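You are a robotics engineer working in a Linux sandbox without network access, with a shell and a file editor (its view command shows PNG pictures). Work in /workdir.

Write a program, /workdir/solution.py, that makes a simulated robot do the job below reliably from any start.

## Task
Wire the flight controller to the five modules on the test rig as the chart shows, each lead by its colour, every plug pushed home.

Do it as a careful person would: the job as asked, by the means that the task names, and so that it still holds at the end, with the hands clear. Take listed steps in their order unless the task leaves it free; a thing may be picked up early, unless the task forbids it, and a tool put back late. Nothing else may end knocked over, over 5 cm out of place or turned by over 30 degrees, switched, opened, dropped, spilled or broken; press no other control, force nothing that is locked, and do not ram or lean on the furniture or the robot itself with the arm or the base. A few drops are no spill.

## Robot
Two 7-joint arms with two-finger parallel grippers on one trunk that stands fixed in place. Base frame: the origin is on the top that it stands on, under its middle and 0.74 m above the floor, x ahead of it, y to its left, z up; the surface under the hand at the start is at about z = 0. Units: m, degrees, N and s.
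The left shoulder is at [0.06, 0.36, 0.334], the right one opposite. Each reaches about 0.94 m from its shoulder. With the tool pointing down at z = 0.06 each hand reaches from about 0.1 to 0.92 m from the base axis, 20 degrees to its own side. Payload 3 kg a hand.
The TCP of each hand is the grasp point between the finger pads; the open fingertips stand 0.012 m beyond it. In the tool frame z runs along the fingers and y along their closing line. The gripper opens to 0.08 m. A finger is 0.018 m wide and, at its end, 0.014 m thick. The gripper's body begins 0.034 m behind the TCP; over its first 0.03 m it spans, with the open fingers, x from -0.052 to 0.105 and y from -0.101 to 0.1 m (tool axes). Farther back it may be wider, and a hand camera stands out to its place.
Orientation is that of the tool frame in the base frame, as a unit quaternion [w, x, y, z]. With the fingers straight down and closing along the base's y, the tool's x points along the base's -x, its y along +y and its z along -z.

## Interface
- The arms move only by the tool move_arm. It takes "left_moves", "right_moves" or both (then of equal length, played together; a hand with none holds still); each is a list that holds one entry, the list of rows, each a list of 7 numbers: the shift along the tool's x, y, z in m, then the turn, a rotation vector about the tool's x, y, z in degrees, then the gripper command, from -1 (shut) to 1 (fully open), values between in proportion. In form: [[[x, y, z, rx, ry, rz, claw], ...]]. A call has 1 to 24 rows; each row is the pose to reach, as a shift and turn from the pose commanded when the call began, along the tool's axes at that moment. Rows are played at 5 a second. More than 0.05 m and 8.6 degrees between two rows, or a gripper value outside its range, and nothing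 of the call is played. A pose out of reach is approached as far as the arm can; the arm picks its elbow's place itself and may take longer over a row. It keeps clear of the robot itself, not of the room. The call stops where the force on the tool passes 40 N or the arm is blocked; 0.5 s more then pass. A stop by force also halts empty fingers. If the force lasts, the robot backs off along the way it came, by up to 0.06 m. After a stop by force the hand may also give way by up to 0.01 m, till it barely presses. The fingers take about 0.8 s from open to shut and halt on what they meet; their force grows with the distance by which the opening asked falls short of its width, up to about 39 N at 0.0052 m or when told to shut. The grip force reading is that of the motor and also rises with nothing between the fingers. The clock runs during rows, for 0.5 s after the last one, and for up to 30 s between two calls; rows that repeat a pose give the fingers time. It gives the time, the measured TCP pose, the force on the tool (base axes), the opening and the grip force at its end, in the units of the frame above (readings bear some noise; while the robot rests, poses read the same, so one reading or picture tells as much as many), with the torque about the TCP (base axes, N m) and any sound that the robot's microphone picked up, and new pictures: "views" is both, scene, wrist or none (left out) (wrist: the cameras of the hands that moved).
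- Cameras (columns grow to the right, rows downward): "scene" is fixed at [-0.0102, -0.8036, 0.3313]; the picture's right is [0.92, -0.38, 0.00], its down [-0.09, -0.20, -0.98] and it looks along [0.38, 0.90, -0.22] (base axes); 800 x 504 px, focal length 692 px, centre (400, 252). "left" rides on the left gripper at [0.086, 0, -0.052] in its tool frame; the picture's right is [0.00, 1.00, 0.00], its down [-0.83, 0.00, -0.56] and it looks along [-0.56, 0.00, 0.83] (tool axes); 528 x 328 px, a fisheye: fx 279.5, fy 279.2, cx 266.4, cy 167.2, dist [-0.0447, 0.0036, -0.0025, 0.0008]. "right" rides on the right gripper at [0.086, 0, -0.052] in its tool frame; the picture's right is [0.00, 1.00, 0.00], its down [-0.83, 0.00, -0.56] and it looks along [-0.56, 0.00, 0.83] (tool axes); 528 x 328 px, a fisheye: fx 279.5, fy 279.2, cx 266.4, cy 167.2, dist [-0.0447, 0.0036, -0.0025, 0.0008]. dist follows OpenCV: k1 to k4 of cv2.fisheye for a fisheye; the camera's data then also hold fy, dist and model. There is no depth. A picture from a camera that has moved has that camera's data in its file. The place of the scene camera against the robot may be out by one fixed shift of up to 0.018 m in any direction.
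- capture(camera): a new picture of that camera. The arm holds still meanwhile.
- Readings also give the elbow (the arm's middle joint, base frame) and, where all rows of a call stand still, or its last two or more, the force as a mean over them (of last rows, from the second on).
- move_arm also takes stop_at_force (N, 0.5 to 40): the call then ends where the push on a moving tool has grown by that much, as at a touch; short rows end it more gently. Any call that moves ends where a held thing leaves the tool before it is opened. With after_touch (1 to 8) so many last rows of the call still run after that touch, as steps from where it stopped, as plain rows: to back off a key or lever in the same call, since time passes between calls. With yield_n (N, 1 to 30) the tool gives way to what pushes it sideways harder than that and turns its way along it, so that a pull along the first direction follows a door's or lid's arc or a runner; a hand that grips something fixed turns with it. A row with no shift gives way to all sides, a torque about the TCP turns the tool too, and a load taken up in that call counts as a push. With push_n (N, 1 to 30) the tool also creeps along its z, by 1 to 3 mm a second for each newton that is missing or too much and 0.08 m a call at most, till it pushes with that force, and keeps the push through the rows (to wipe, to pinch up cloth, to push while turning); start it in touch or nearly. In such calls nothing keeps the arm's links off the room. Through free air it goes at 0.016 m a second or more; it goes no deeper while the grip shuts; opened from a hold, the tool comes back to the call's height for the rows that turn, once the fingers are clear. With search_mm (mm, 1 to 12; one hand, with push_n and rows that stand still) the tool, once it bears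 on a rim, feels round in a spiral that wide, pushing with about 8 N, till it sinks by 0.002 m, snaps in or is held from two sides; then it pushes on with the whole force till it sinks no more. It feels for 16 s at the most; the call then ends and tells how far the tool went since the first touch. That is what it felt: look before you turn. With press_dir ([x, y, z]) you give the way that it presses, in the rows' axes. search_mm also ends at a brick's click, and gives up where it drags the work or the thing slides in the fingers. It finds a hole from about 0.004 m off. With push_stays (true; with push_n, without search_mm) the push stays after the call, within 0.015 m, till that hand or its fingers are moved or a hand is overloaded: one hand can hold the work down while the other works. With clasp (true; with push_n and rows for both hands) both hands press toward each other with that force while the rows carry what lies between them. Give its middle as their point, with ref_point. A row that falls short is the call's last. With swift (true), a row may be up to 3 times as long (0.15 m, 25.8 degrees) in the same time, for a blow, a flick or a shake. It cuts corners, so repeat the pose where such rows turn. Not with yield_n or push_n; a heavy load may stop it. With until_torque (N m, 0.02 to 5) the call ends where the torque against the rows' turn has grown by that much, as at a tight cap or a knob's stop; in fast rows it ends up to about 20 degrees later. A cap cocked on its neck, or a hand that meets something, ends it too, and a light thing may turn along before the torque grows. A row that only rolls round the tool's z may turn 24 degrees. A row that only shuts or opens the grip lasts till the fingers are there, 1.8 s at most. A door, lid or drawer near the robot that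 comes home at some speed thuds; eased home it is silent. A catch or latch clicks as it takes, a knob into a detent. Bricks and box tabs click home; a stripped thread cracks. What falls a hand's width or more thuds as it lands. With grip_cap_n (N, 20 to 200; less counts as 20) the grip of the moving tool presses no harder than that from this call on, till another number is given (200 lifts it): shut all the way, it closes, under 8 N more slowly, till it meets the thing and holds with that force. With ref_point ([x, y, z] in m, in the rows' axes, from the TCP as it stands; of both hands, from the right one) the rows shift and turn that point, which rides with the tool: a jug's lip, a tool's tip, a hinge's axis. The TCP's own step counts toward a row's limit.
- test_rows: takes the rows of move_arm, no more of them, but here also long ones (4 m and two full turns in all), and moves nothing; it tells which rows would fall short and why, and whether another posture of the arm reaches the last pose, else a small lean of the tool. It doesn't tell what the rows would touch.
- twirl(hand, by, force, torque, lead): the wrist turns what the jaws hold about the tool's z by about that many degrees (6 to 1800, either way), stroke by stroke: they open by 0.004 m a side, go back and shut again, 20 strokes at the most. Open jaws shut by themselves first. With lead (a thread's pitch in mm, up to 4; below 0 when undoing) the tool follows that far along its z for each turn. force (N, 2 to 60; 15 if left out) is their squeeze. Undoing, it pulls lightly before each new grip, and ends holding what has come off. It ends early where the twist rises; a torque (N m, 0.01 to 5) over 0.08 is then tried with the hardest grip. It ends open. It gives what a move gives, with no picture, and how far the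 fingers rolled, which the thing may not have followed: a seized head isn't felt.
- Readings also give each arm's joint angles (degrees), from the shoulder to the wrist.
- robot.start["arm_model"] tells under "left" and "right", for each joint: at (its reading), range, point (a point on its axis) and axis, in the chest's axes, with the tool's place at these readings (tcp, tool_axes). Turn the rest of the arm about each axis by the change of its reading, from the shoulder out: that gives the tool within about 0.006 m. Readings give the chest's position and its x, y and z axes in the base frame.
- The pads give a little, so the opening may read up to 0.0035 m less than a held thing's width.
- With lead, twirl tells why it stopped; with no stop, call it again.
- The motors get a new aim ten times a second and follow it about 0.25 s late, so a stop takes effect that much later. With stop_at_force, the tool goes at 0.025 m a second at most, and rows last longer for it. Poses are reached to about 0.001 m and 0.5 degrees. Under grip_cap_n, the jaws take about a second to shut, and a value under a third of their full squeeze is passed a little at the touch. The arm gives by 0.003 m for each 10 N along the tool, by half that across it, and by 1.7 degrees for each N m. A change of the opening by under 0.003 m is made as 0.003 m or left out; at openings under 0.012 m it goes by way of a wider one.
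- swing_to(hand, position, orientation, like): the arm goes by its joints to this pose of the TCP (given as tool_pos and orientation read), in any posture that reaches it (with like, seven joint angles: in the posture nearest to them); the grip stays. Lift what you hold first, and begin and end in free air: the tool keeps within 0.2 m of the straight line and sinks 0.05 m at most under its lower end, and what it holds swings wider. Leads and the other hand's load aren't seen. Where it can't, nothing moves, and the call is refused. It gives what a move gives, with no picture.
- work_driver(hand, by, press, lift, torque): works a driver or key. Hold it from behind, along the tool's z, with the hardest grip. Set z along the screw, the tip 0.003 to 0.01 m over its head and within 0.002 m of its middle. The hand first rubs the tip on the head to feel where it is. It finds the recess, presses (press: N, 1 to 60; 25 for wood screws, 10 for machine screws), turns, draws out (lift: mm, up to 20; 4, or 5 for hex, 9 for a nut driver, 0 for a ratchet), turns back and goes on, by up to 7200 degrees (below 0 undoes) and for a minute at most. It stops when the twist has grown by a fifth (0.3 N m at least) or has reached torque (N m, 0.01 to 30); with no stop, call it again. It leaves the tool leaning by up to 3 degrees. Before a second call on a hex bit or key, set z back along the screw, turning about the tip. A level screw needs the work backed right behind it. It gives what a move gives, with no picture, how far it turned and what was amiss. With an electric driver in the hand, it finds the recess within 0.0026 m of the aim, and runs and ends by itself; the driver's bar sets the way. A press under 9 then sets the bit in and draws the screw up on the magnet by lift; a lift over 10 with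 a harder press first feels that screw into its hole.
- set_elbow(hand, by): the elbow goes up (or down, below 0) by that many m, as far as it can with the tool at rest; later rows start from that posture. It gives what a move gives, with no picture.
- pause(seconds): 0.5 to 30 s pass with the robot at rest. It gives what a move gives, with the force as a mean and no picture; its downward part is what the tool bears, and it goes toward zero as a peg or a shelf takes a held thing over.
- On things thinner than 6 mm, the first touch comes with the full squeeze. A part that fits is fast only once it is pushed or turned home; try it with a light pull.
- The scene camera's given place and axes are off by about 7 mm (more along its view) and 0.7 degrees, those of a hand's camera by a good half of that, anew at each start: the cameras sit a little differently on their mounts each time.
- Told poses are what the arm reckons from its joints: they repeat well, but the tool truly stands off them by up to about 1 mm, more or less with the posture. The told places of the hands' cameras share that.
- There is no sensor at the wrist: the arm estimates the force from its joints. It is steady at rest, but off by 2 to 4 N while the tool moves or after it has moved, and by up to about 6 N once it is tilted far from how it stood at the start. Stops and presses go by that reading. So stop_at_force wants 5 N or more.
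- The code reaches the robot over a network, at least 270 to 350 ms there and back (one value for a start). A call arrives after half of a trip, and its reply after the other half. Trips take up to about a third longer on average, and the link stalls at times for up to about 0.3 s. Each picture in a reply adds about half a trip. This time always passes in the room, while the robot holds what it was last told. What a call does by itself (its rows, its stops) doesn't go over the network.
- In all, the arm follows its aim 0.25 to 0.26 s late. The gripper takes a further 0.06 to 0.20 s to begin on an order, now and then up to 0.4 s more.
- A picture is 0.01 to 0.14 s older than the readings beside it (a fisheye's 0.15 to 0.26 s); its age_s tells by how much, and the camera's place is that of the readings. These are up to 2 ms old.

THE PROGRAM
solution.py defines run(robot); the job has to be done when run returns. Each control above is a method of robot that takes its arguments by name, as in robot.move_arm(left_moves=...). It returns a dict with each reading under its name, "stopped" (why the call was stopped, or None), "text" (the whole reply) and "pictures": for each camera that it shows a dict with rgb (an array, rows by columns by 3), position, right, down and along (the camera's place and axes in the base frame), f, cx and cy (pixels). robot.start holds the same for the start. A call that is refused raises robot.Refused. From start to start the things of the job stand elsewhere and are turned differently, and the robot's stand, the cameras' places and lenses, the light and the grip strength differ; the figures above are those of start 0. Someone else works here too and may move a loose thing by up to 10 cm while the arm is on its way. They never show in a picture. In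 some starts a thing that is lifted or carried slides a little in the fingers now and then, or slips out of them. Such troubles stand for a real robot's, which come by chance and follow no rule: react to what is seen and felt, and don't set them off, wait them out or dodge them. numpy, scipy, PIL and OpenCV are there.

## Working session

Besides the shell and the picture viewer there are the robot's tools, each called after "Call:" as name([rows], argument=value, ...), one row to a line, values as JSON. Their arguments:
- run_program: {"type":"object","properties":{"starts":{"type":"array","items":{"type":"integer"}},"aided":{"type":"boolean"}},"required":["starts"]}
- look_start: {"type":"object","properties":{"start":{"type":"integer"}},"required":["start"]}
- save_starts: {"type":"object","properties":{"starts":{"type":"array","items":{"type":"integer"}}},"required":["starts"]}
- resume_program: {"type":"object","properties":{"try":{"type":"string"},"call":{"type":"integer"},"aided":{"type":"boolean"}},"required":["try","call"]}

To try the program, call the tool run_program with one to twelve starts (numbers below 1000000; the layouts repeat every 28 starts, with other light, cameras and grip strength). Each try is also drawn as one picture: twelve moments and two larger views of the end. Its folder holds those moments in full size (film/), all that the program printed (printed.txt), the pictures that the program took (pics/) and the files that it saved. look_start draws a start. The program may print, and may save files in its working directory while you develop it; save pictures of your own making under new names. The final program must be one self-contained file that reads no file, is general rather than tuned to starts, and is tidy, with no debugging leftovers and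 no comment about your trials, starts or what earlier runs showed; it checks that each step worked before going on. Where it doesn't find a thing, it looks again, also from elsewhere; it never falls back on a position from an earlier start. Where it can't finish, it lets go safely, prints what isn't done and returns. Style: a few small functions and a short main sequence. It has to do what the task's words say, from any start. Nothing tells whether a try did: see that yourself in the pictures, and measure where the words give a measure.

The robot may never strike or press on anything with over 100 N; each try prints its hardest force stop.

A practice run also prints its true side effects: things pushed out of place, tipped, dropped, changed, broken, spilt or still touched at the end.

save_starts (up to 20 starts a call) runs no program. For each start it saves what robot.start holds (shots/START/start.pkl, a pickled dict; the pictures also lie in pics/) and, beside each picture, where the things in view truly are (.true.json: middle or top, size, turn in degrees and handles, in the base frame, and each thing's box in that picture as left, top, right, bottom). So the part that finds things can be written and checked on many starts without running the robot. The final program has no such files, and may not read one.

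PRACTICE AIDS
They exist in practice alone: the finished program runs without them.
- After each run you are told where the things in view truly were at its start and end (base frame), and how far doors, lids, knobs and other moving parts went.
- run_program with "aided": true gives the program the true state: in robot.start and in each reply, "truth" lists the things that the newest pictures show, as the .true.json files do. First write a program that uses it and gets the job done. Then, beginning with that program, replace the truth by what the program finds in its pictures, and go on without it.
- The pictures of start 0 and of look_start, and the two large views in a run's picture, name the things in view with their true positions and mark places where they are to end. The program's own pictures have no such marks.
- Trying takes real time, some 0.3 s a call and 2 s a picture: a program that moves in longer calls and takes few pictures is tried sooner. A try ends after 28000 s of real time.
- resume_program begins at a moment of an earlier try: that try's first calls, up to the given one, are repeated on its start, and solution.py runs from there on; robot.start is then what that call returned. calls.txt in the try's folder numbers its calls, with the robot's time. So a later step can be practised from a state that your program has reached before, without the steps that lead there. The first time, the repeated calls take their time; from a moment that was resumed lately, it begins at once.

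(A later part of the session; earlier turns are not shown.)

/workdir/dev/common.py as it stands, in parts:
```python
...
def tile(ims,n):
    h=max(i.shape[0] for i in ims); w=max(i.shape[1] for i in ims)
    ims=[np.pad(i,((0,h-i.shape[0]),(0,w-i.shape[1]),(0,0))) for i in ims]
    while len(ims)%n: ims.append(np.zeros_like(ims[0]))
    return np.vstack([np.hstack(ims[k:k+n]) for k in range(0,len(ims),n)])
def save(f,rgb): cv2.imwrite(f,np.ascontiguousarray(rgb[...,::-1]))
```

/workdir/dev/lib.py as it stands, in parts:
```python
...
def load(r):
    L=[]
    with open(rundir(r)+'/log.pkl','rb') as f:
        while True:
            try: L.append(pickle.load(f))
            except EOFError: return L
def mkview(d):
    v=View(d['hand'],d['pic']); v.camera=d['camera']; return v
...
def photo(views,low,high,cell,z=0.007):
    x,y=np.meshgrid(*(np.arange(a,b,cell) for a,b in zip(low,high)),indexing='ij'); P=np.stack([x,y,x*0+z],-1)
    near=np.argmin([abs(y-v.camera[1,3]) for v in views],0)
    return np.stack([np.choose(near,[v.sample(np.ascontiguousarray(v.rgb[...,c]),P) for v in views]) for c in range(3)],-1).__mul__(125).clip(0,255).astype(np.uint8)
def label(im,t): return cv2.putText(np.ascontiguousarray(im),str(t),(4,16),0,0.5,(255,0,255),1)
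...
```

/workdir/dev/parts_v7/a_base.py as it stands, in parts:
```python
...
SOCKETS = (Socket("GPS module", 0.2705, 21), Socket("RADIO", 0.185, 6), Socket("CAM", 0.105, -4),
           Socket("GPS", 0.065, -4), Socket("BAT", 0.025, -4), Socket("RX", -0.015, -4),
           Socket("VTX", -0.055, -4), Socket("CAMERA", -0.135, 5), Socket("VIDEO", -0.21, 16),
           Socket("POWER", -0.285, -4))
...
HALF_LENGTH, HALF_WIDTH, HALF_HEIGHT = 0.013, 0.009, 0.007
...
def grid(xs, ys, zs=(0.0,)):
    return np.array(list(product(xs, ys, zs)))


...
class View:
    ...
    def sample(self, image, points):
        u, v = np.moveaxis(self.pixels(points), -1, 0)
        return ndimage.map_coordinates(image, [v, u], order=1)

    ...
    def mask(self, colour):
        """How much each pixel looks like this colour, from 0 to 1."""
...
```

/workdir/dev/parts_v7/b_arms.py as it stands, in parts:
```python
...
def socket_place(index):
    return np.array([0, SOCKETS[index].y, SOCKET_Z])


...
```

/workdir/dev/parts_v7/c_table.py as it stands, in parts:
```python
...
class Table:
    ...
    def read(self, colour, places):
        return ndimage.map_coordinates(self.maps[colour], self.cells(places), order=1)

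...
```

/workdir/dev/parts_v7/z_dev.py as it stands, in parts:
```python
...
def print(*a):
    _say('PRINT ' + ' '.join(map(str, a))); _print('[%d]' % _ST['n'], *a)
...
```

```bash
cd /workdir && cat > /tmp/o.py <<'E'
import re,glob,numpy as np,collections
allv=[];rise=[]
for d in sorted(glob.glob('/workdir/runs/02[157]_*')+glob.glob('/workdir/runs/030_*')):
    S=collections.defaultdict(list)
    for l in open(d+'/notes.txt'):
        if ' survey ' in l:
            J=re.search(r'J:(\S+) (\S+)',l)
            if int(J.group(2))>-12:
                for i,x in enumerate(re.search(r'outs:\((.*?)\)',l).group(1).split()):
                    if x!='None': S[i].append(float(x))
    for i,v in S.items():
        allv.append((i,v[-1])); rise.append(v[-1]-min(v))
        if v[-1]-min(v)>1 or v[-1]>29.6: print(d[-12:],i,v)
a=np.array(allv)
for i in range(10): print(i,np.percentile(a[a[:,0]==i,1],[0,5,50,95,100]))
print(collections.Counter(rise))
E
python3 /tmp/o.py | cut -c1-170; cat > /tmp/v.py <<'E'
exec(open('/workdir/dev/lib.py').read())
ims=[]
for l in load('030_start154'):
    if l['tag']=='survey' and l['n'] in (95,216,258,906):
        V=[mkview(v) for v in l['views']]
        ims.append(label(photo(V,(-.3,-.33),(.04,.36),0.001)[::-1,::-1],l['n']))
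C.save('/workdir/pics/a.png',C.tile(ims,2))
E
python3 /tmp/v.py
```

```text
021_start105 7 [30.0, 30.0, 30.0, 29.5, 29.5, 30.0, 30.0, 29.5, 30.0, 30.0]
021_start105 9 [30.0]
/021_start86 7 [30.0, 30.0, 30.0, 30.0, 30.0, 30.0, 30.0]
/021_start92 7 [30.5, 30.0, 30.5, 30.0, 30.0, 30.0, 29.5, 30.0, 30.0, 30.0]
/021_start92 1 [26.0, 27.5, 27.0, 27.5, 27.0, 27.0, 27.5, 27.5]
/021_start92 9 [30.0]
025_start125 7 [28.5, 29.0, 29.0, 28.5, 28.5, 27.0, 29.0, 28.5, 28.5, 29.0]
025_start125 8 [27.0, 25.0, 26.5, 27.0, 26.5, 26.5]
025_start126 9 [29.0, 29.0, 29.5, 29.5, 29.0, 29.5, 28.0, 29.5, 29.5]
025_start127 8 [26.5, 25.5, 25.5, 26.5, 26.0, 25.0, 26.0, 26.5]
027_start137 7 [29.0, 29.5, 28.5, 28.5, 29.5, 29.0, 27.5, 29.0, 29.0, 29.0, 29.5, 29.5, 29.0, 29.0, 29.5]
027_start137 5 [28.5, 28.5, 28.5, 28.0, 27.0, 29.0, 29.0, 29.0, 29.0, 29.0, 29.0, 29.0]
027_start137 8 [27.5, 27.5, 27.5, 26.0, 27.5, 27.0, 27.5, 27.5, 26.5, 27.5, 27.5, 27.5]
027_start138 7 [30.0, 29.5, 30.0, 30.0, 30.0, 30.0, 30.0, 30.0, 30.0, 30.0]
027_start148 6 [26.0, 26.5, 26.5, 26.5, 26.5, 26.0, 26.5, 26.5, 27.0, 27.5, 27.5]
027_start159 7 [30.0, 30.0, 30.0, 30.0, 29.5, 30.0, 29.0, 30.0, 30.0]
030_start145 7 [30.0, 30.0, 30.0, 30.0, 30.0, 30.0, 30.0, 30.5, 30.0, 30.0]
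030_start149 9 [29.5, 30.0, 30.0]
030_start151 8 [25.5, 25.5, 26.0, 25.5, 26.0, 26.5, 24.5, 25.5, 26.0, 26.0, 26.0]
030_start153 7 [29.5, 29.5, 29.5, 29.0, 29.0, 29.5, 29.5, 29.0, 29.0, 29.5, 32.0]
030_start154 4 [27.5, 27.5, 27.5, 27.5, 27.5, 27.5, 28.0, 27.5, 28.0, 27.5, 27.5, 28.0, 28.0, 29.5, 32.0, 29.5]
030_start155 7 [29.5, 30.0, 30.0, 30.0, 30.0, 30.0, 30.0, 30.0, 30.0, 30.0]
030_start156 2 [28.0, 28.0, 28.0, 27.5, 30.0, 28.0, 29.0, 28.5, 28.5, 29.0, 29.0]
030_start156 9 [30.0]
030_start157 7 [29.5, 29.5, 29.5, 30.0, 29.5, 29.5, 29.5, 29.5, 29.5, 30.0]
030_start157 6 [27.5, 27.5, 27.5, 26.5, 27.5, 28.5]
0 [25.5 26.  27.5 28.5 28.5]
1 [26.  26.  27.5 28.  28.5]
2 [26.5   27.075 28.5   29.    29.5  ]
3 [26.5 26.5 27.5 28.5 29. ]
4 [26.    26.575 27.5   29.    29.5  ]
5 [26.5 27.5 28.5 29.  29.5]
6 [25.   26.5  27.25 28.5  29.  ]
7 [27.    28.075 29.25  30.    32.   ]
8 [26.  26.  27.  28.  28.5]
9 [26.5 27.5 29.  30.  30. ]
Counter({0.0: 242, 0.5: 149, 1.0: 32, 1.5: 8, 2.0: 5, 3.0: 1})
```

View /workdir/pics/a.png

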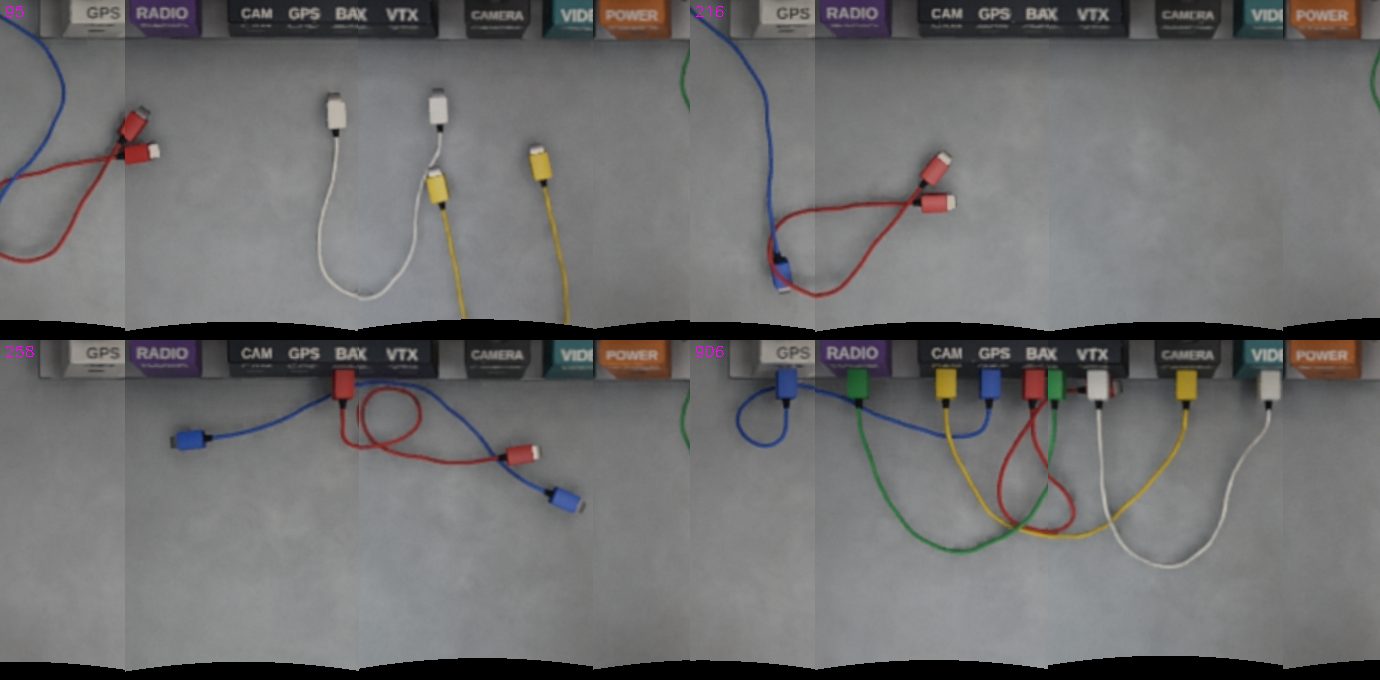

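```bash
cd /workdir && cat > dev/ls.py <<'E'
import re,glob,sys,numpy as np,collections
R=collections.defaultdict(list)
for d in sorted(sum((glob.glob('/workdir/runs/%s_*'%r) for r in sys.argv[1:]),[])):
    L=open(d+'/notes.txt').read().split('\n'); pend=None; cyc=[]
    for l in L:
        if ' survey ' in l: cyc.append(dict(n=int(re.search(r'latched:(\d+)',l).group(1)),step=None,loose=''))
        elif cyc and ' step ' in l: cyc[-1]['step']=re.search(r'step:(\w)\((\S+) .*\) (\w+)/\S+ (\S+)(?: \^(\S+))?',l).groups()
        elif cyc and ' options ' in l: cyc[-1]['loose']=l.split('loose:')[1]
    for i,c in enumerate(cyc[:-1]):
        s=c['step']
        if s and s[4] and s[3][0]!='>' and cyc[i+1]['n']>c['n']:
            k=next((j for j in range(i+2,len(cyc)) if cyc[j]['n']>cyc[i+1]['n']),len(cyc))-i-2
            m=re.search(s[0]+r'\((\S+) ',cyc[i+1]['loose']); x,y=map(int,s[4].split(','))
            R[(s[0]+s[3],x)].append((k,y,m.group(1) if m else '?'))
for k in sorted(R):
    v=R[k]; print(k,len(v),'extra %.2f'%np.mean([min(a[0],5) for a in v]),' '.join('%d:%d>%s'%a for a in v if a[0])[:150])
E
python3 dev/ls.py 021 025 027 030
```

```text
('b0', -215) 3 extra 0.00 
('b0', -200) 1 extra 0.00 
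('b0', -125) 1 extra 0.00 
('b3', -230) 1 extra 0.00 
('b3', -185) 1 extra 0.00 
('b3', -140) 4 extra 0.25 1:271>-151,266,107
('b3', -125) 6 extra 0.33 1:271>-139,272,102 1:271>-137,269,102
('b3', -110) 29 extra 0.24 1:271>-121,270,95 1:271>-119,271,93 15:271>-92,274,93
('b3', -95) 2 extra 0.00 
('g1', -215) 3 extra 0.00 
('g1', -200) 6 extra 2.00 4:25>-207,31,-122 4:25>-206,30,-124 1:25>-215,23,-125 3:25>-215,24,-129
('g1', -155) 1 extra 0.00 
('g1', -95) 25 extra 0.16 1:-35>-87,-31,-42 3:-15>-104,-51,-60
('g5', -230) 2 extra 0.00 
('g5', -200) 1 extra 3.00 3:145>-209,139,125
('g5', -155) 2 extra 0.00 
('g5', -140) 1 extra 0.00 
('g5', -125) 5 extra 0.00 
('g5', -95) 2 extra 0.00 
('r4', -200) 1 extra 5.00 23:-165>-197,-168,-132
('r4', -140) 1 extra 1.00 1:-165>-149,-185,-86
('r4', -125) 1 extra 0.00 
('r4', -95) 24 extra 1.67 1:-165>-103,-206,-45 1:-165>-102,-205,-54 1:-165>-103,-211,-33 3:-165>-102,-213,-50 1:-265>-88,-268,-69 3:-165>-101,-178,-89 3:-265>-100,-265,-64 3:-1
('r9', -200) 14 extra 0.00 
('r9', -185) 1 extra 0.00 
('r9', -170) 1 extra 0.00 
('r9', -110) 3 extra 1.33 1:-15>-123,-53,52 3:-35>-107,13,60
('r9', -95) 2 extra 1.00 1:-35>-110,8,124 1:-35>-122,3,80
('w6', -200) 1 extra 0.00 
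('w6', -140) 1 extra 0.00 
('w6', -95) 18 extra 0.50 1:-270>-78,-261,-72 11:-310>-110,-277,-132 3:-270>-79,-257,-68
('w8', -215) 2 extra 0.00 
('w8', -200) 4 extra 0.25 1:25>?
('w8', -170) 1 extra 0.00 
('w8', -125) 1 extra 0.00 
('w8', -110) 1 extra 0.00 
('w8', -95) 19 extra 1.21 2:25>? 2:45>-100,38,77 3:-35>? 4:-35>? 15:-35>-106,5,15 3:-35>? 1:-35>? 3:45>-104,85,78
('y2', -185) 2 extra 0.50 1:-55>-207,-44,-120
('y2', -155) 1 extra 0.00 
('y2', -110) 5 extra 0.00 
('y2', -95) 6 extra 0.17 1:-135>-86,-135,-48
('y7', -200) 1 extra 0.00 
('y7', -155) 17 extra 0.00 
('y7', -140) 3 extra 0.00 
('y7', -125) 2 extra 0.00 
('y7', -110) 2 extra 0.00 
('y7', -95) 9 extra 0.00 
```

```bash
cd /workdir && cat > dev/t12.py <<'E'
exec(open('/workdir/dev/lib.py').read())
import os,collections
def meas(views,colour,index):
    view = min(views, key=lambda view: abs(view.camera[1, 3] - SOCKETS[index].y))
    xs = np.arange(-0.008, -0.05, -0.0001)
    top = grid(xs, (-0.006, -0.005, 0.005, 0.006), (HALF_HEIGHT,)) + socket_place(index)
    f = view.sample(view.mask(colour), top).reshape(len(xs), -1); fill=f.mean(1)
    if fill[(xs < -0.012) & (xs > -0.022)].mean() < 0.6: return None
    return [-xs[np.argmax((fill < t) & (xs < -0.02))]*1000 for t in (0.4,0.5,0.7)]
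H=[]
for d in sorted(glob.glob('/workdir/runs/027_*')+glob.glob('/workdir/runs/030_*')):
    S=collections.defaultdict(list)
    for l in load(os.path.basename(d)):
        if l['tag']=='survey':
            V=[mkview(v) for v in l['views']]; st=round(V[0].camera[0,3],2)
            for i,c in enumerate(l['wiring']):
                m=meas(V,c,i)
                if m: S[0 if st>-0.1 else st,i].append(m)
    H.append((d[-3:],S))
pickle.dump(H,open('/tmp/H.pkl','wb'))
for k in range(3):
    last=[np.array(v)[-1,k]-v[0][k] for d,S in H for (st,i),v in S.items() if st==0]
    anyr=[(d,st,i,round(np.array(v)[:,k].max()-v[0][k],1),round(v[-1][k]-v[0][k],1)) for d,S in H for (st,i),v in S.items() if np.array(v)[:,k].max()-v[0][k]>1.0]
    print(k,np.percentile(last,[1,50,90,95,99]),len(anyr),' '.join('%s/%s/%s:%s,%s'%a for a in anyr)[:600])
E
python3 dev/t12.py
```

```text
0 [-0.7   0.    0.5   0.7   1.35] 11 137/-0.17/2:1.3,1.3 142/0/5:1.1,0.7 148/0/6:1.8,1.5 148/-0.17/8:2.1,2.1 141/0/6:1.6,1.1 153/0/7:2.6,2.6 153/-0.17/7:2.0,2.0 154/0/4:7.6,7.6 154/-0.14/4:1.3,1.3 156/0/2:1.2,1.1 156/0/6:1.6,0.1
1 [-0.7   0.    0.5   0.7   1.35] 10 137/-0.17/2:1.2,1.2 148/0/6:1.7,1.5 148/-0.17/8:1.3,1.3 141/0/6:1.6,1.0 153/0/7:2.6,2.6 153/-0.17/7:2.0,2.0 154/0/4:4.2,1.7 154/-0.14/4:1.3,1.3 156/0/2:1.1,1.1 156/0/6:1.7,0.1
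2 [-0.76  0.    0.5   0.6   1.35] 10 137/-0.17/2:1.1,1.1 148/0/6:1.8,1.5 141/0/6:1.6,0.9 153/0/7:2.9,2.9 153/-0.17/7:2.0,2.0 154/0/4:1.6,1.6 154/-0.14/4:1.2,1.2 155/0/2:1.2,0.4 156/0/2:1.1,1.1 156/0/6:1.8,0.3
```

```bash
cd /workdir; ls; ls dev dev/parts; wc -l dev/parts/*; cat dev/parts/a_base.py
```

```text
dev
pics
runs
shots
solution.py
start0
dev:
build.py
bv.py
cal.py
cal2.py
common.py
cv.py
det.py
e1.py
e2.py
e3.py
e4.py
ed.py
hv.py
lay.pkl
lay.py
lib.py
ls.py
m2.py
mkx.py
motion.py
parts
parts_v2
parts_v3
parts_v4
parts_v5
parts_v6
parts_v7
pu.py
rmap.py
show.py
solution_v3.py
solution_v4.py
sv.py
sweep.py
sweep2.py
t.py
t1.py
t10.py
t11.py
t12.py
t2.py
t3.py
t4.py
t5.py
t6.py
t7.py
t8.py
t9.py
tl.py
v1.py
x_go.py
x_home.py
x_lift.py
x_look.py
x_post.py
x_reach.py
x_room.py
x_tip.py
x_tow.py

dev/parts:
a_base.py
b_arms.py
c_table.py
d_hand.py
e_plan.py
z_dev.py
  153 dev/parts/a_base.py
  292 dev/parts/b_arms.py
  107 dev/parts/c_table.py
  374 dev/parts/d_hand.py
  345 dev/parts/e_plan.py
   52 dev/parts/z_dev.py
 1323 total
"""Wires the flight controller to the five modules on the test rig as the chart shows.

All places are in the rig's frame: x points into the sockets, whose faces lie at x = 0,
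y to the left and z up from the table. Lengths are in metres, angles in degrees.
"""
from collections import Counter, namedtuple
from functools import cache
from itertools import groupby, product

import cv2
import numpy as np
from scipy import ndimage
from scipy.optimize import least_squares
from scipy.spatial.transform import Rotation

SIDES = {"left": 1, "right": -1}
OTHER = {"left": "right", "right": "left"}
SHOULDERS = {"left": (0.06, 0.36, 0.334), "right": (0.06, -0.36, 0.334)}  # in the base frame
WRIST = (0, 0, -0.207)  # in the tool's frame
HUES = {"red": 2, "orange": 23, "yellow": 49, "green": 131, "blue": 222, "purple": 270}
LEADS = ("red", "yellow", "green", "blue", "white")

# The rig's sockets from left to right; tilt is how far the hand has to lean back there
# to pass under what stands on the module.
Socket = namedtuple("Socket", "name y tilt")
SOCKETS = (Socket("GPS module", 0.2705, 21), Socket("RADIO", 0.185, 6), Socket("CAM", 0.105, -4),
           Socket("GPS", 0.065, -4), Socket("BAT", 0.025, -4), Socket("RX", -0.015, -4),
           Socket("VTX", -0.055, -4), Socket("CAMERA", -0.135, 5), Socket("VIDEO", -0.21, 16),
           Socket("POWER", -0.285, -4))
SOCKET_Z = 0.036
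RIG_END = 0.33

# A plug's frame lies in the middle of its body, with x toward the metal tip.
HALF_LENGTH, HALF_WIDTH, HALF_HEIGHT = 0.013, 0.009, 0.007
TIP = 0.023
RELIEF_RADIUS = 0.0035


class Setback(Exception):
    """A step did not work; the job goes on from a new look at the table."""


# ---------------------------------------------------------------- geometry

def frame(position, rotation):
    result = np.eye(4)
    result[:3, :3], result[:3, 3] = rotation, position
    return result


def pose(position, yaw=0.0, pitch=0.0):
    return frame(position, Rotation.from_euler("ZY", [yaw, -pitch], degrees=True).as_matrix())


def tool(position, yaw=0.0, tilt=0.0):
    """Pose of a hand whose fingers point down, leaning ahead by tilt, its camera behind."""
    return pose(position, yaw, tilt) @ np.diag([-1.0, 1, -1, 1])


def moved(start, shift):
    return frame(start[:3, 3] + shift, start[:3, :3])


def at_height(start, z):
    return frame([*start[:2, 3], z], start[:3, :3])


def apply(transform, points):
    return np.asarray(points) @ transform[:3, :3].T + transform[:3, 3]


def row_between(start, goal):
    step = np.linalg.inv(start) @ goal
    return np.r_[step[:3, 3], Rotation.from_matrix(step[:3, :3]).as_rotvec(degrees=True)]


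def grid(xs, ys, zs=(0.0,)):
    return np.array(list(product(xs, ys, zs)))


def ramp(value, low, high):
    return np.clip((value - low) / (high - low), 0, 1)


def maximise(score, start, spread, count=600, rounds=8):
    """Random search that narrows round the best row; score rates many rows at once."""
    random = np.random.default_rng(0)
    best, spread = np.array(start, float), np.array(spread, float)
    for _ in range(rounds):
        rows = np.vstack([best, best + random.uniform(-1, 1, (count, len(best))) * spread])
        scores = score(rows)
        best, spread = rows[scores.argmax()], spread * 0.6
    return best, scores.max()


# ---------------------------------------------------------------- pictures

class View:
    """A hand camera's picture, white-balanced on the table, and the place it was taken from."""

    def __init__(self, hand, picture):
        self.hand, self.lens, self.masks = hand, picture, {}
        axes = np.stack([picture["right"], picture["down"], picture["along"]], 1)
        self.told = self.camera = frame(picture["position"], axes)
        rgb = picture["rgb"].astype(np.float32)
        self.rgb = rgb / np.median(rgb[20:200, 100:430].reshape(-1, 3), 0).clip(1)
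        value = self.rgb.max(2)
        ground = ndimage.percentile_filter(value[2::4, 2::4], 58, 15)
        self.contrast = value / (cv2.resize(ground, value.shape[::-1]) + 0.01)

    def place(self, rig, mount):
        """Puts the camera into the rig's frame, corrected for the way it sits on its hand."""
        error = frame(mount[:3], Rotation.from_rotvec(mount[3:]).as_matrix())
        self.camera = np.linalg.inv(rig) @ self.told @ error
        return self

    def pixels(self, points):
        x, y, z = np.moveaxis(apply(np.linalg.inv(self.camera), points), -1, 0)
        radius = np.hypot(x, y) + 1e-12
        angle = np.arctan2(radius, z)
        scale = angle * np.polyval([*self.lens["dist"][::-1], 1], angle ** 2) / radius
        return np.stack([self.lens["cx"] + self.lens["f"] * scale * x,
                         self.lens["cy"] + self.lens["fy"] * scale * y], -1)

    def sample(self, image, points):
        u, v = np.moveaxis(self.pixels(points), -1, 0)
        return ndimage.map_coordinates(image, [v, u], order=1)

    def sees(self, points):
        """Whether the points are in the picture and not behind the open fingers."""
        u, v = np.moveaxis(self.pixels(points), -1, 0)
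        off = abs(u - self.lens["cx"])
        return (off < 225) & (v > 2) & (v < np.where(off < 65, 290, 220))

    def mask(self, colour):
        """How much each pixel looks like this colour, from 0 to 1."""
        if colour not in self.masks:
            hue, saturation, value = cv2.split(cv2.cvtColor(self.rgb, cv2.COLOR_RGB2HSV))
            if colour in HUES:
                off = abs((hue - HUES[colour] + 180) % 360 - 180)
                wide = 1.8 if colour in ("green", "blue") else 1
                mask = (ramp(off / wide, 17, 10) * ramp(saturation, 0.2, 0.4)
                        * ramp(value, 0.15, 0.3))
            elif colour == "white":
                mask = ramp(self.contrast, 1.12, 1.33) * ramp(saturation, 0.3, 0.18)
            elif colour == "pale":
                mask = ramp(value, 0.3, 0.55) * ramp(saturation, 0.33, 0.2)
            else:
                mask = ramp(self.contrast, 0.6, 0.35)
            self.masks[colour] = mask.astype(np.float32)
        return self.masks[colour]
```

```bash
cd /workdir; cat dev/parts/b_arms.py dev/parts/c_table.py
```

```text
# ---------------------------------------------------------------- arms

class Arms:
    """Moves the hands in the rig's frame and keeps the newest readings."""

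    def __init__(self, robot):
        self.robot, self.reading = robot, robot.start
        self.rig = np.eye(4)
        self.mounts = {hand: np.zeros(6) for hand in SIDES}
        self.openings = {hand: 0.08 for hand in SIDES}
        self.latched = 0

    def keep(self, reading):
        """Takes a new reading and counts the plugs heard to snap home or pop out."""
        self.reading = reading
        sounds = " ".join(line for line in reading["text"].splitlines() if line.startswith("heard"))
        self.latched += sounds.count("snap") - sounds.count("pop")

    def at(self, hand):
        turn = Rotation.from_quat(np.roll(self.reading[hand + "_orientation"], -1))
        return np.linalg.inv(self.rig) @ frame(self.reading[hand + "_tool_pos"], turn.as_matrix())

    def force(self, hand):
        return self.reading[hand + "_ft_force"] @ self.rig[:3, :3]

    def width(self, hand):
        return self.reading[hand + "_grip_width"]

    def moves(self, rows):
        return {hand + "_moves": [[[*map(float, row), self.openings[hand] / 0.04 - 1]
                                   for row in rows[hand]]] for hand in rows}

    def play(self, rows, views="none", **options):
        """Plays rows of shifts and turns; tells whether they ran to their end."""
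        self.keep(self.robot.move_arm(**self.moves(rows), views=views, **options))
        return not self.reading["stopped"]

    def move(self, goals, step=0.04, rest=0, **options):
        """Takes hands to their goals along straight lines; tells whether they got there."""
        for _ in range(6):
            ways = {hand: row_between(self.at(hand), goal) for hand, goal in goals.items()}
            count = int(max(max(np.linalg.norm(way[:3]) / step, np.linalg.norm(way[3:]) / 8)
                            for way in ways.values())) + 1
            shares = np.minimum(np.arange(1, count + rest + 1) / count, 1)[:24, None]
            if not self.play({hand: shares * way for hand, way in ways.items()}, **options):
                return False
            if shares[-1] == 1:
                break
        misses = [row_between(self.at(hand), goal) for hand, goal in goals.items()]
        return all(np.linalg.norm(m[:3]) < 0.012 and np.linalg.norm(m[3:]) < 3 for m in misses)

    def shift(self, hand, way, step=0.02, rest=0, **options):
        """Shifts the hand's commanded pose, whatever presses on it."""
        row = np.r_[way @ self.at(hand)[:3, :3], 0, 0, 0]
        count = int(np.linalg.norm(way) / step) + 1
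        shares = np.minimum(np.arange(1, count + rest + 1) / count, 1)[:, None]
        return self.play({hand: shares * row}, **options)

    def grip(self, hand, opening):
        self.openings[hand] = opening
        self.play({hand: np.zeros((4, 6))})

    def look(self, goals, **options):
        """Moves the hands, lets them settle and gives their cameras' views."""
        self.move(goals, rest=3, views="wrist", **options)
        return [View(hand, self.reading["pictures"][hand]).place(self.rig, self.mounts[hand])
                for hand in goals]

    def reaches(self, hand, poses):
        rows = [row_between(self.at(hand), goal) for goal in poses]
        return "every row is in reach" in self.robot.test_rows(**self.moves({hand: rows}))["text"]

    def foot(self, hand):
        return apply(np.linalg.inv(self.rig), SHOULDERS[hand])[:2]

    def posture(self, hand, goal):
        """For a pose: the wrist's distance from the shoulder, the first and last joint's angle."""
        place = self.rig @ goal
        way = apply(place, WRIST) - SHOULDERS[hand]
        x, y, z = way @ place[:3, :3]
        first = -SIDES[hand] * np.degrees(np.arctan2(way[1], way[0]))
        yaw = np.degrees(np.arctan2(-place[0, 1], place[1, 1]))
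        return np.hypot(np.hypot(x, y) - 0.088, z), first, first + SIDES[hand] * yaw

    def strain(self, hand, poses):
        """The trouble that the arm has with these poses: 0 where it is at ease, 6 at its limits."""
        span, _, last = np.array([self.posture(hand, goal) for goal in poses]).T
        parts = np.array([apply(goal, [[0, 0, 0], WRIST]) for goal in poses])
        room = np.linalg.norm(parts[..., :2] - self.foot(OTHER[hand]), axis=2).min(1)
        return 6 * max(0, np.max([(0.36 - span) / 0.14, (span - 0.62) / 0.09, (last - 80) / 39,
                                  (0.32 - room) / 0.12])) ** 4

    def within(self, hand, place, near):
        """The nearest place in easy reach, off the other arm and at least so far from its foot."""
        for arm, least, most in ((OTHER[hand], 0.32, np.inf), (hand, near, 0.64)):
            foot = self.foot(arm)
            distance = np.linalg.norm(place - foot)
            place = foot + (place - foot) / distance * np.clip(distance, least, most)
        return place

    def over(self, hand, x, y):
        """A pose high above the table, as near to this place as the arm is at ease."""
        return tool([*self.within(hand, (x, y), 0.42), 0.33])

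    def swing(self, hand, goal):
        """Goes to a pose high up; the arm, which winds itself up over many moves, is unwound."""
        start = self.at(hand)
        high = self.over(hand, *start[:2, 3])
        for rise in (high, frame(high[:3, 3], start[:3, :3]), at_height(start, high[2, 3])):
            if self.at(hand)[2, 3] < 0.25:
                self.move({hand: rise})
        _, first, last = self.posture(hand, goal)
        place = self.rig @ goal
        turn = np.roll(Rotation.from_matrix(place[:3, :3]).as_quat(), 1)
        try:
            self.keep(self.robot.swing_to(hand=hand, position=place[:3, 3].tolist(),
                                          orientation=turn.tolist(),
                                          like=[first, 0, 0, 125, 0, 60, last]))
        except self.robot.Refused:
            note("refused", hand=hand)  # DEV
            self.move({hand: goal})

    def step_aside(self, hand):
        aside = np.linalg.inv(self.rig) @ tool([0.34, 0.66 * SIDES[hand], 0.33])
        if np.linalg.norm((self.at(hand) - aside)[:3, 3]) > 0.03:
            self.swing(hand, aside)

    def take_turn(self, hand, x, y):
        """Brings one hand high above a place and the other out of its way."""
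        self.step_aside(OTHER[hand])
        self.swing(hand, self.over(hand, x, y))


# ---------------------------------------------------------------- the rig

def socket_place(index):
    return np.array([0, SOCKETS[index].y, SOCKET_Z])


def largest_patch(mask, least, bridge=1):
    patches, _ = ndimage.label(ndimage.binary_closing(mask > 0.5, np.ones((bridge, 1))))
    sizes = np.bincount(patches.ravel(), minlength=2)[1:]
    return patches == sizes.argmax() + 1 if sizes.max() >= least else None


def spot_module(views, colour):
    """Where on the table the module of this colour stands, roughly, or None."""
    x, y = np.meshgrid(np.arange(0.2, 0.6, 0.003), np.arange(-0.65, 0.65, 0.003))
    points = np.stack([x, y, np.full_like(x, 0.045)], -1)
    masks = [view.sample(view.mask(colour), points) * view.sees(points) for view in views]
    patch = largest_patch(max(masks, key=np.sum), 150)
    return None if patch is None else points[patch, :2].mean(0)


def spot_rig(arms, x, y):
    """Places the rig roughly by its purple RADIO and orange POWER modules, if both show."""
    arms.rig, arms.mounts = np.eye(4), {hand: np.zeros(6) for hand in SIDES}
    arms.move({hand: at_height(arms.at(hand), 0.37) for hand in SIDES})
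    radio, power = SOCKETS[1].y, SOCKETS[9].y
    views = arms.look({"left": tool([x, y + radio, 0.3]), "right": tool([x, y + power, 0.3])})
    purple, orange = spot_module(views, "purple"), spot_module(views, "orange")
    if purple is None or orange is None:
        return False
    span = purple - orange
    middle = pose([*(purple + orange) / 2, 0], np.degrees(np.arctan2(-span[0], span[1])))
    arms.rig = middle @ pose([-0.018, -(radio + power) / 2, 0])
    note("rough", views=views, place=arms.rig[:2, 3], x=x, y=y)  # DEV
    return abs(np.linalg.norm(span) - (radio - power)) < 0.03


def find_socket(view, place, reach):
    """Where a socket's hole and bright rim show on the rig's face, near place, or None."""
    cell = 0.00025
    u, v = view.pixels(place)
    scale = np.linalg.norm(view.pixels(place + cell * np.eye(3)[1:]) - (u, v), axis=1)
    if not (15 < u < 513 and 8 < v < 318) or scale.min() < 0.17:
        return None
    extra = round(reach / cell)
    y, z = np.meshgrid(np.arange(-35 - extra, 36 + extra) * cell,
                       np.arange(-19 - extra, 20 + extra) * cell)
    face = view.sample(view.rgb.mean(2), place + np.stack([0 * y, y, z], -1))
    outside = np.maximum(abs(y) - 0.0064, abs(z) - 0.00265)[extra:-extra, extra:-extra]
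    rim, wall = (ramp(outside - edge, -cell / 2, cell / 2) for edge in (0, 0.0009))
    patterns = [ndimage.gaussian_filter(rim + (shade - 1) * wall, 0.75 / scale[::-1])
                for shade in (0, 0.25, 0.5, 1)]
    match = np.max([cv2.matchTemplate(face, pattern.astype(np.float32), cv2.TM_CCOEFF_NORMED)
                    for pattern in patterns], 0)
    j, i = np.unravel_index(match.argmax(), match.shape)
    if match[j, i] < 0.75 or min(i, j) == 0 or max(i, j) == 2 * extra:
        return None
    peaks = [(a - c) / (2 * (a - 2 * b + c))
             for a, b, c in (match[j, i - 1:i + 2], match[j - 1:j + 2, i])]
    return place + np.array([0, i + peaks[0] - extra, j + peaks[1] - extra]) * cell


def fit_rig(arms, views, reaches):
    """Fits the rig's place and the way each camera sits on its hand to views of the sockets;
    tells whether enough sockets bear the fit out."""
    rough = arms.rig

    def adopt(values):
        arms.rig = rough @ pose([values[0], values[1], 0], np.degrees(values[2]))
        arms.mounts = dict(zip(SIDES, values[3:].reshape(2, 6)))
        for view in views:
            view.place(arms.rig, arms.mounts[view.hand])

    def misses(values):
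        adopt(values)
        pixels = [view.pixels(place) - pixel for view, place, pixel in sightings]
        return np.r_[np.ravel(pixels), values[3:] * np.tile(np.repeat([75, 43], 3), 2)]

    values = np.concatenate([np.zeros(3), *arms.mounts.values()])
    for reach in reaches:
        adopt(values)
        sightings = [(view, place, view.pixels(found))
                     for view, place in product(views, map(socket_place, range(len(SOCKETS))))
                     if (found := find_socket(view, place, reach)) is not None]
        values = least_squares(misses, values, loss="soft_l1", f_scale=0.5, x_scale=0.001).x
    good = np.linalg.norm(misses(values)[:-12].reshape(-1, 2), axis=1) < 1.5
    counts = Counter(sighting[0].hand for sighting, fits in zip(sightings, good) if fits)
    note("calibrated", values=values * 1000, counts=counts, total=len(good), rig=arms.rig, mounts=arms.mounts, views=views)  # DEV
    return counts[views[-1].hand] >= 10


def calibrate(arms):
    """Each hand views the sockets from afar and then from as near as a plug will be held."""
    views = []
    for hand, side in SIDES.items():
        arms.take_turn(hand, -0.06, 0)
        for x, y, z, yaw, tilt in ((-0.075, 0.03, 0.2, 0, -10), (-0.13, 0.2, 0.1, -35, 10),
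                                   (-0.065, 0.22, 0.09, 0, 20), (-0.13, 0, 0.1, 35, 10),
                                   (-0.15, 0, 0.12, 0, 25), (-0.07, 0.02, 0.09, 0, 15)):
            views += arms.look({hand: tool([x, -side * y, z], -side * yaw, tilt)})
        if not fit_rig(arms, views, (0.018, 0.008, 0.003)):
            return False
        for index, tilt in ((4, 22), (4 + side, 12), (4 + 2 * side, 22)):
            place = socket_place(index) + [-0.022, 0, 0.008]
            views += arms.look({hand: tool(place, 0, tilt)}, step=0.02)
        arms.move({hand: tool([-0.06, 0, 0.1], 0, 15)})
        if not fit_rig(arms, views, (0.003,)):
            return False
    return True


def find_rig(arms):
    for x, y in ((0.34, -0.05), (0.36, 0.03), (0.36, -0.14), (0.26, -0.05), (0.42, -0.05)):
        if spot_rig(arms, x, y) and calibrate(arms):
            return
    raise Setback("the rig and its sockets were not found")


# ---------------------------------------------------------------- the chart

def chart_colours(view):
    """The colours of the ten lines under the chart's boxes, from left to right, or None."""
    def on_chart(y, up):
        return np.stack([0.11 + 0.585 * up, y, 0.81 * up], -1)

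    y, up = np.meshgrid(np.arange(-0.32, 0.32, 0.001), np.arange(0.14, 0.34, 0.001))
    feet = []
    for colour in ("purple", "orange"):
        box = largest_patch(view.sample(view.mask(colour), on_chart(y, up)), 400, 15)
        if box is None:
            return None
        feet.append([y[box].mean(), np.percentile(up[box], 2)])
    share, below = np.meshgrid(np.arange(-0.23, 1.07, 0.002), np.linspace(0.007, 0.013, 7))
    line = feet[0] + share[..., None] * np.subtract(feet[1], feet[0])
    strip = on_chart(line[..., 0], line[..., 1] - below)
    shade = view.sample(view.rgb.min(2), strip).mean(0)
    ink = shade < 0.88 * ndimage.percentile_filter(shade, 80, 61)
    lines, _ = ndimage.label(ndimage.binary_closing(ink, np.ones(13)))
    colours = []
    for part, in ndimage.find_objects(lines):
        shares = {c: view.sample(view.mask(c), strip[:, part]).mean() for c in LEADS if c in HUES}
        colours.append(max(shares, key=shares.get) if max(shares.values()) > 0.2 else "white")
    note("chart", colours=colours, views=[view])  # DEV
    if sorted(colours[2:7]) == sorted(colours[:2] + colours[7:]) == sorted(LEADS):
        return colours
    return None


def read_chart(arms):
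    """The colour of the lead that the chart shows for each socket."""
    for hand, y, z in (("right", 0, 0.32), ("right", -0.04, 0.3), ("left", 0, 0.32),
                       ("left", 0.05, 0.3), ("right", 0.08, 0.35), ("left", -0.08, 0.35)):
        arms.take_turn(hand, -0.06, y)
        wiring = chart_colours(*arms.look({hand: tool([0.02, y, z], 0, 26)}))
        if wiring:
            return wiring
    raise Setback("the chart could not be read")


# ---------------------------------------------------------------- plugs on the table

Plug = namedtuple("Plug", "colour x y heading score z pitch", defaults=(0.0, HALF_HEIGHT, 0.0))

BODY = grid(np.linspace(-0.0115, 0.0115, 9), np.linspace(-0.0075, 0.0075, 6))
AROUND = np.vstack([grid(np.linspace(-0.012, 0.012, 9), (-0.0115, 0.0115)),
                    grid((-0.0155, 0.0155), (-0.008, -0.0065, 0.0065, 0.008))])
RELIEF = grid((-0.0155, -0.017, -0.0185), (-0.001, 0.001))
CORD = grid((-0.024, -0.027, -0.030), (-0.001, 0.001))


def laid(rows, points):
    """The points of a plug's frame on the table, for each row of x, y and heading."""
    rows = np.atleast_2d(rows)
    turned = np.exp(1j * np.radians(rows[:, 2:])) * (points[:, 0] + 1j * points[:, 1])
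    return np.stack([rows[:, :1] + turned.real, rows[:, 1:2] + turned.imag], -1)


def plug_frame(plug, turn=0.0):
    return pose([plug.x, plug.y, plug.z], plug.heading + turn, plug.pitch)


def other_than(colour):
    return [other for other in LEADS if other != colour]


class Table:
    """A map of the colours on the table, put together from views that look down."""

    def __init__(self, views, low, high, cell):
        self.low, self.cell = np.array(low), cell
        x, y = np.meshgrid(*(np.arange(a, b, cell) for a, b in zip(low, high)), indexing="ij")
        points = np.stack([x, y, np.full_like(x, HALF_HEIGHT)], -1)
        distance = np.array([np.where(view.sees(points), abs(y - view.camera[1, 3]), np.inf)
                             for view in views])
        open_table = np.isfinite(distance.min(0)) & ((x < -0.012) | (abs(y) > RIG_END + 0.03))
        nearest = distance.argmin(0)
        self.maps = {colour: open_table * np.choose(
            nearest, [view.sample(view.mask(colour), points) for view in views])
            for colour in (*LEADS, "black")}

    def cells(self, places):
        return np.moveaxis((places - self.low) / self.cell, -1, 0)

    def read(self, colour, places):
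        return ndimage.map_coordinates(self.maps[colour], self.cells(places), order=1)

    def likeness(self, colour, rows):
        """How well a plug with its black sleeve and cord fits at each row of x, y and heading."""
        def share(name, points):
            return self.read(name, laid(rows, points)).mean(1)
        return (share(colour, BODY) - 0.7 * share(colour, AROUND)
                + 0.25 * share("black", RELIEF) + 0.15 * share(colour, CORD))

    def plugs(self, colour):
        """The loose plugs of a colour, the clearest first."""
        filled = ndimage.uniform_filter(self.maps[colour], round(0.018 / self.cell))
        found = []
        for _ in range(5):
            peak = np.unravel_index(filled.argmax(), filled.shape)
            if filled[peak] < 0.42:
                break
            start = [*(self.low + np.array(peak) * self.cell), 0]
            fits = [maximise(lambda rows: self.likeness(colour, rows), np.add(start, [0, 0, turn]),
                             [0.008, 0.008, 50], 200) for turn in (0, 90, 180, -90)]
            (x, y, heading), score = max(fits, key=lambda fit: fit[1])
            if score > 0.35 and all(np.hypot(x - p.x, y - p.y) > 0.015 for p in found):
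                found.append(Plug(colour, x, y, (heading + 180) % 360 - 180, score))
            cv2.circle(filled, (int(peak[1]), int(peak[0])), round(0.016 / self.cell), 0, -1)
        return sorted(found, key=lambda plug: -plug.score)

    def clutter(self, plug, points, colours=LEADS):
        """The share of these points of the plug's frame that leads lie on."""
        places = laid(plug[1:4], points)[0]
        return np.max([self.read(colour, places) for colour in colours], 0).mean()

    def nearness(self, colours, places):
        """How closely these leads pass by the places; about 1 right on a cord."""
        taken = np.max([self.maps[colour] for colour in colours], 0) > 0.15
        near = ndimage.gaussian_filter(ndimage.maximum_filter(taken, 3) * 7.0, 0.02 / self.cell)
        return ndimage.map_coordinates(near, self.cells(places), order=1)

    def lies_on(self, upper, lower):
        """How many cells of one lead fill gaps in the other's cord, as where it lies across it."""
        cells = np.argwhere((self.maps[upper] > 0.7) & (self.maps[lower] < 0.2))
        both_ways = grid((-0.021, -0.016, -0.011, 0.011, 0.016, 0.021), (0,))
        lines = laid(grid((0,), (0,), np.arange(0, 180, 10)), both_ways)
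        probes = np.moveaxis(cells[:, None, None] + lines / self.cell, -1, 0)
        cord = ndimage.map_coordinates(ndimage.maximum_filter(self.maps[lower], 3), probes, order=1)
        return (cord.min(2).max(1) > 0.05).sum()

    def cord(self, plug):
        """Places along the cord behind a plug, 4 mm apart, headed toward the plug."""
        ahead = grid(np.arange(-0.016, 0, 0.004), (-0.001, 0, 0.001))
        turns = np.arange(-20, 21, 4)
        row, trail = np.r_[laid(plug[1:4], grid((-0.018,), (0,)))[0, 0], plug.heading], []
        for _ in range(20):
            rows = row + np.outer(turns, [0, 0, 1])
            scores = self.read(plug.colour, laid(rows, ahead)).mean(1) - 0.003 * abs(turns)
            if scores.max() < 0.15:
                break
            row = rows[scores.argmax()]
            row[:2] = laid(row, grid((-0.004,), (0,)))[0, 0]
            trail.append(Plug(plug.colour, *row))
        return trail
```

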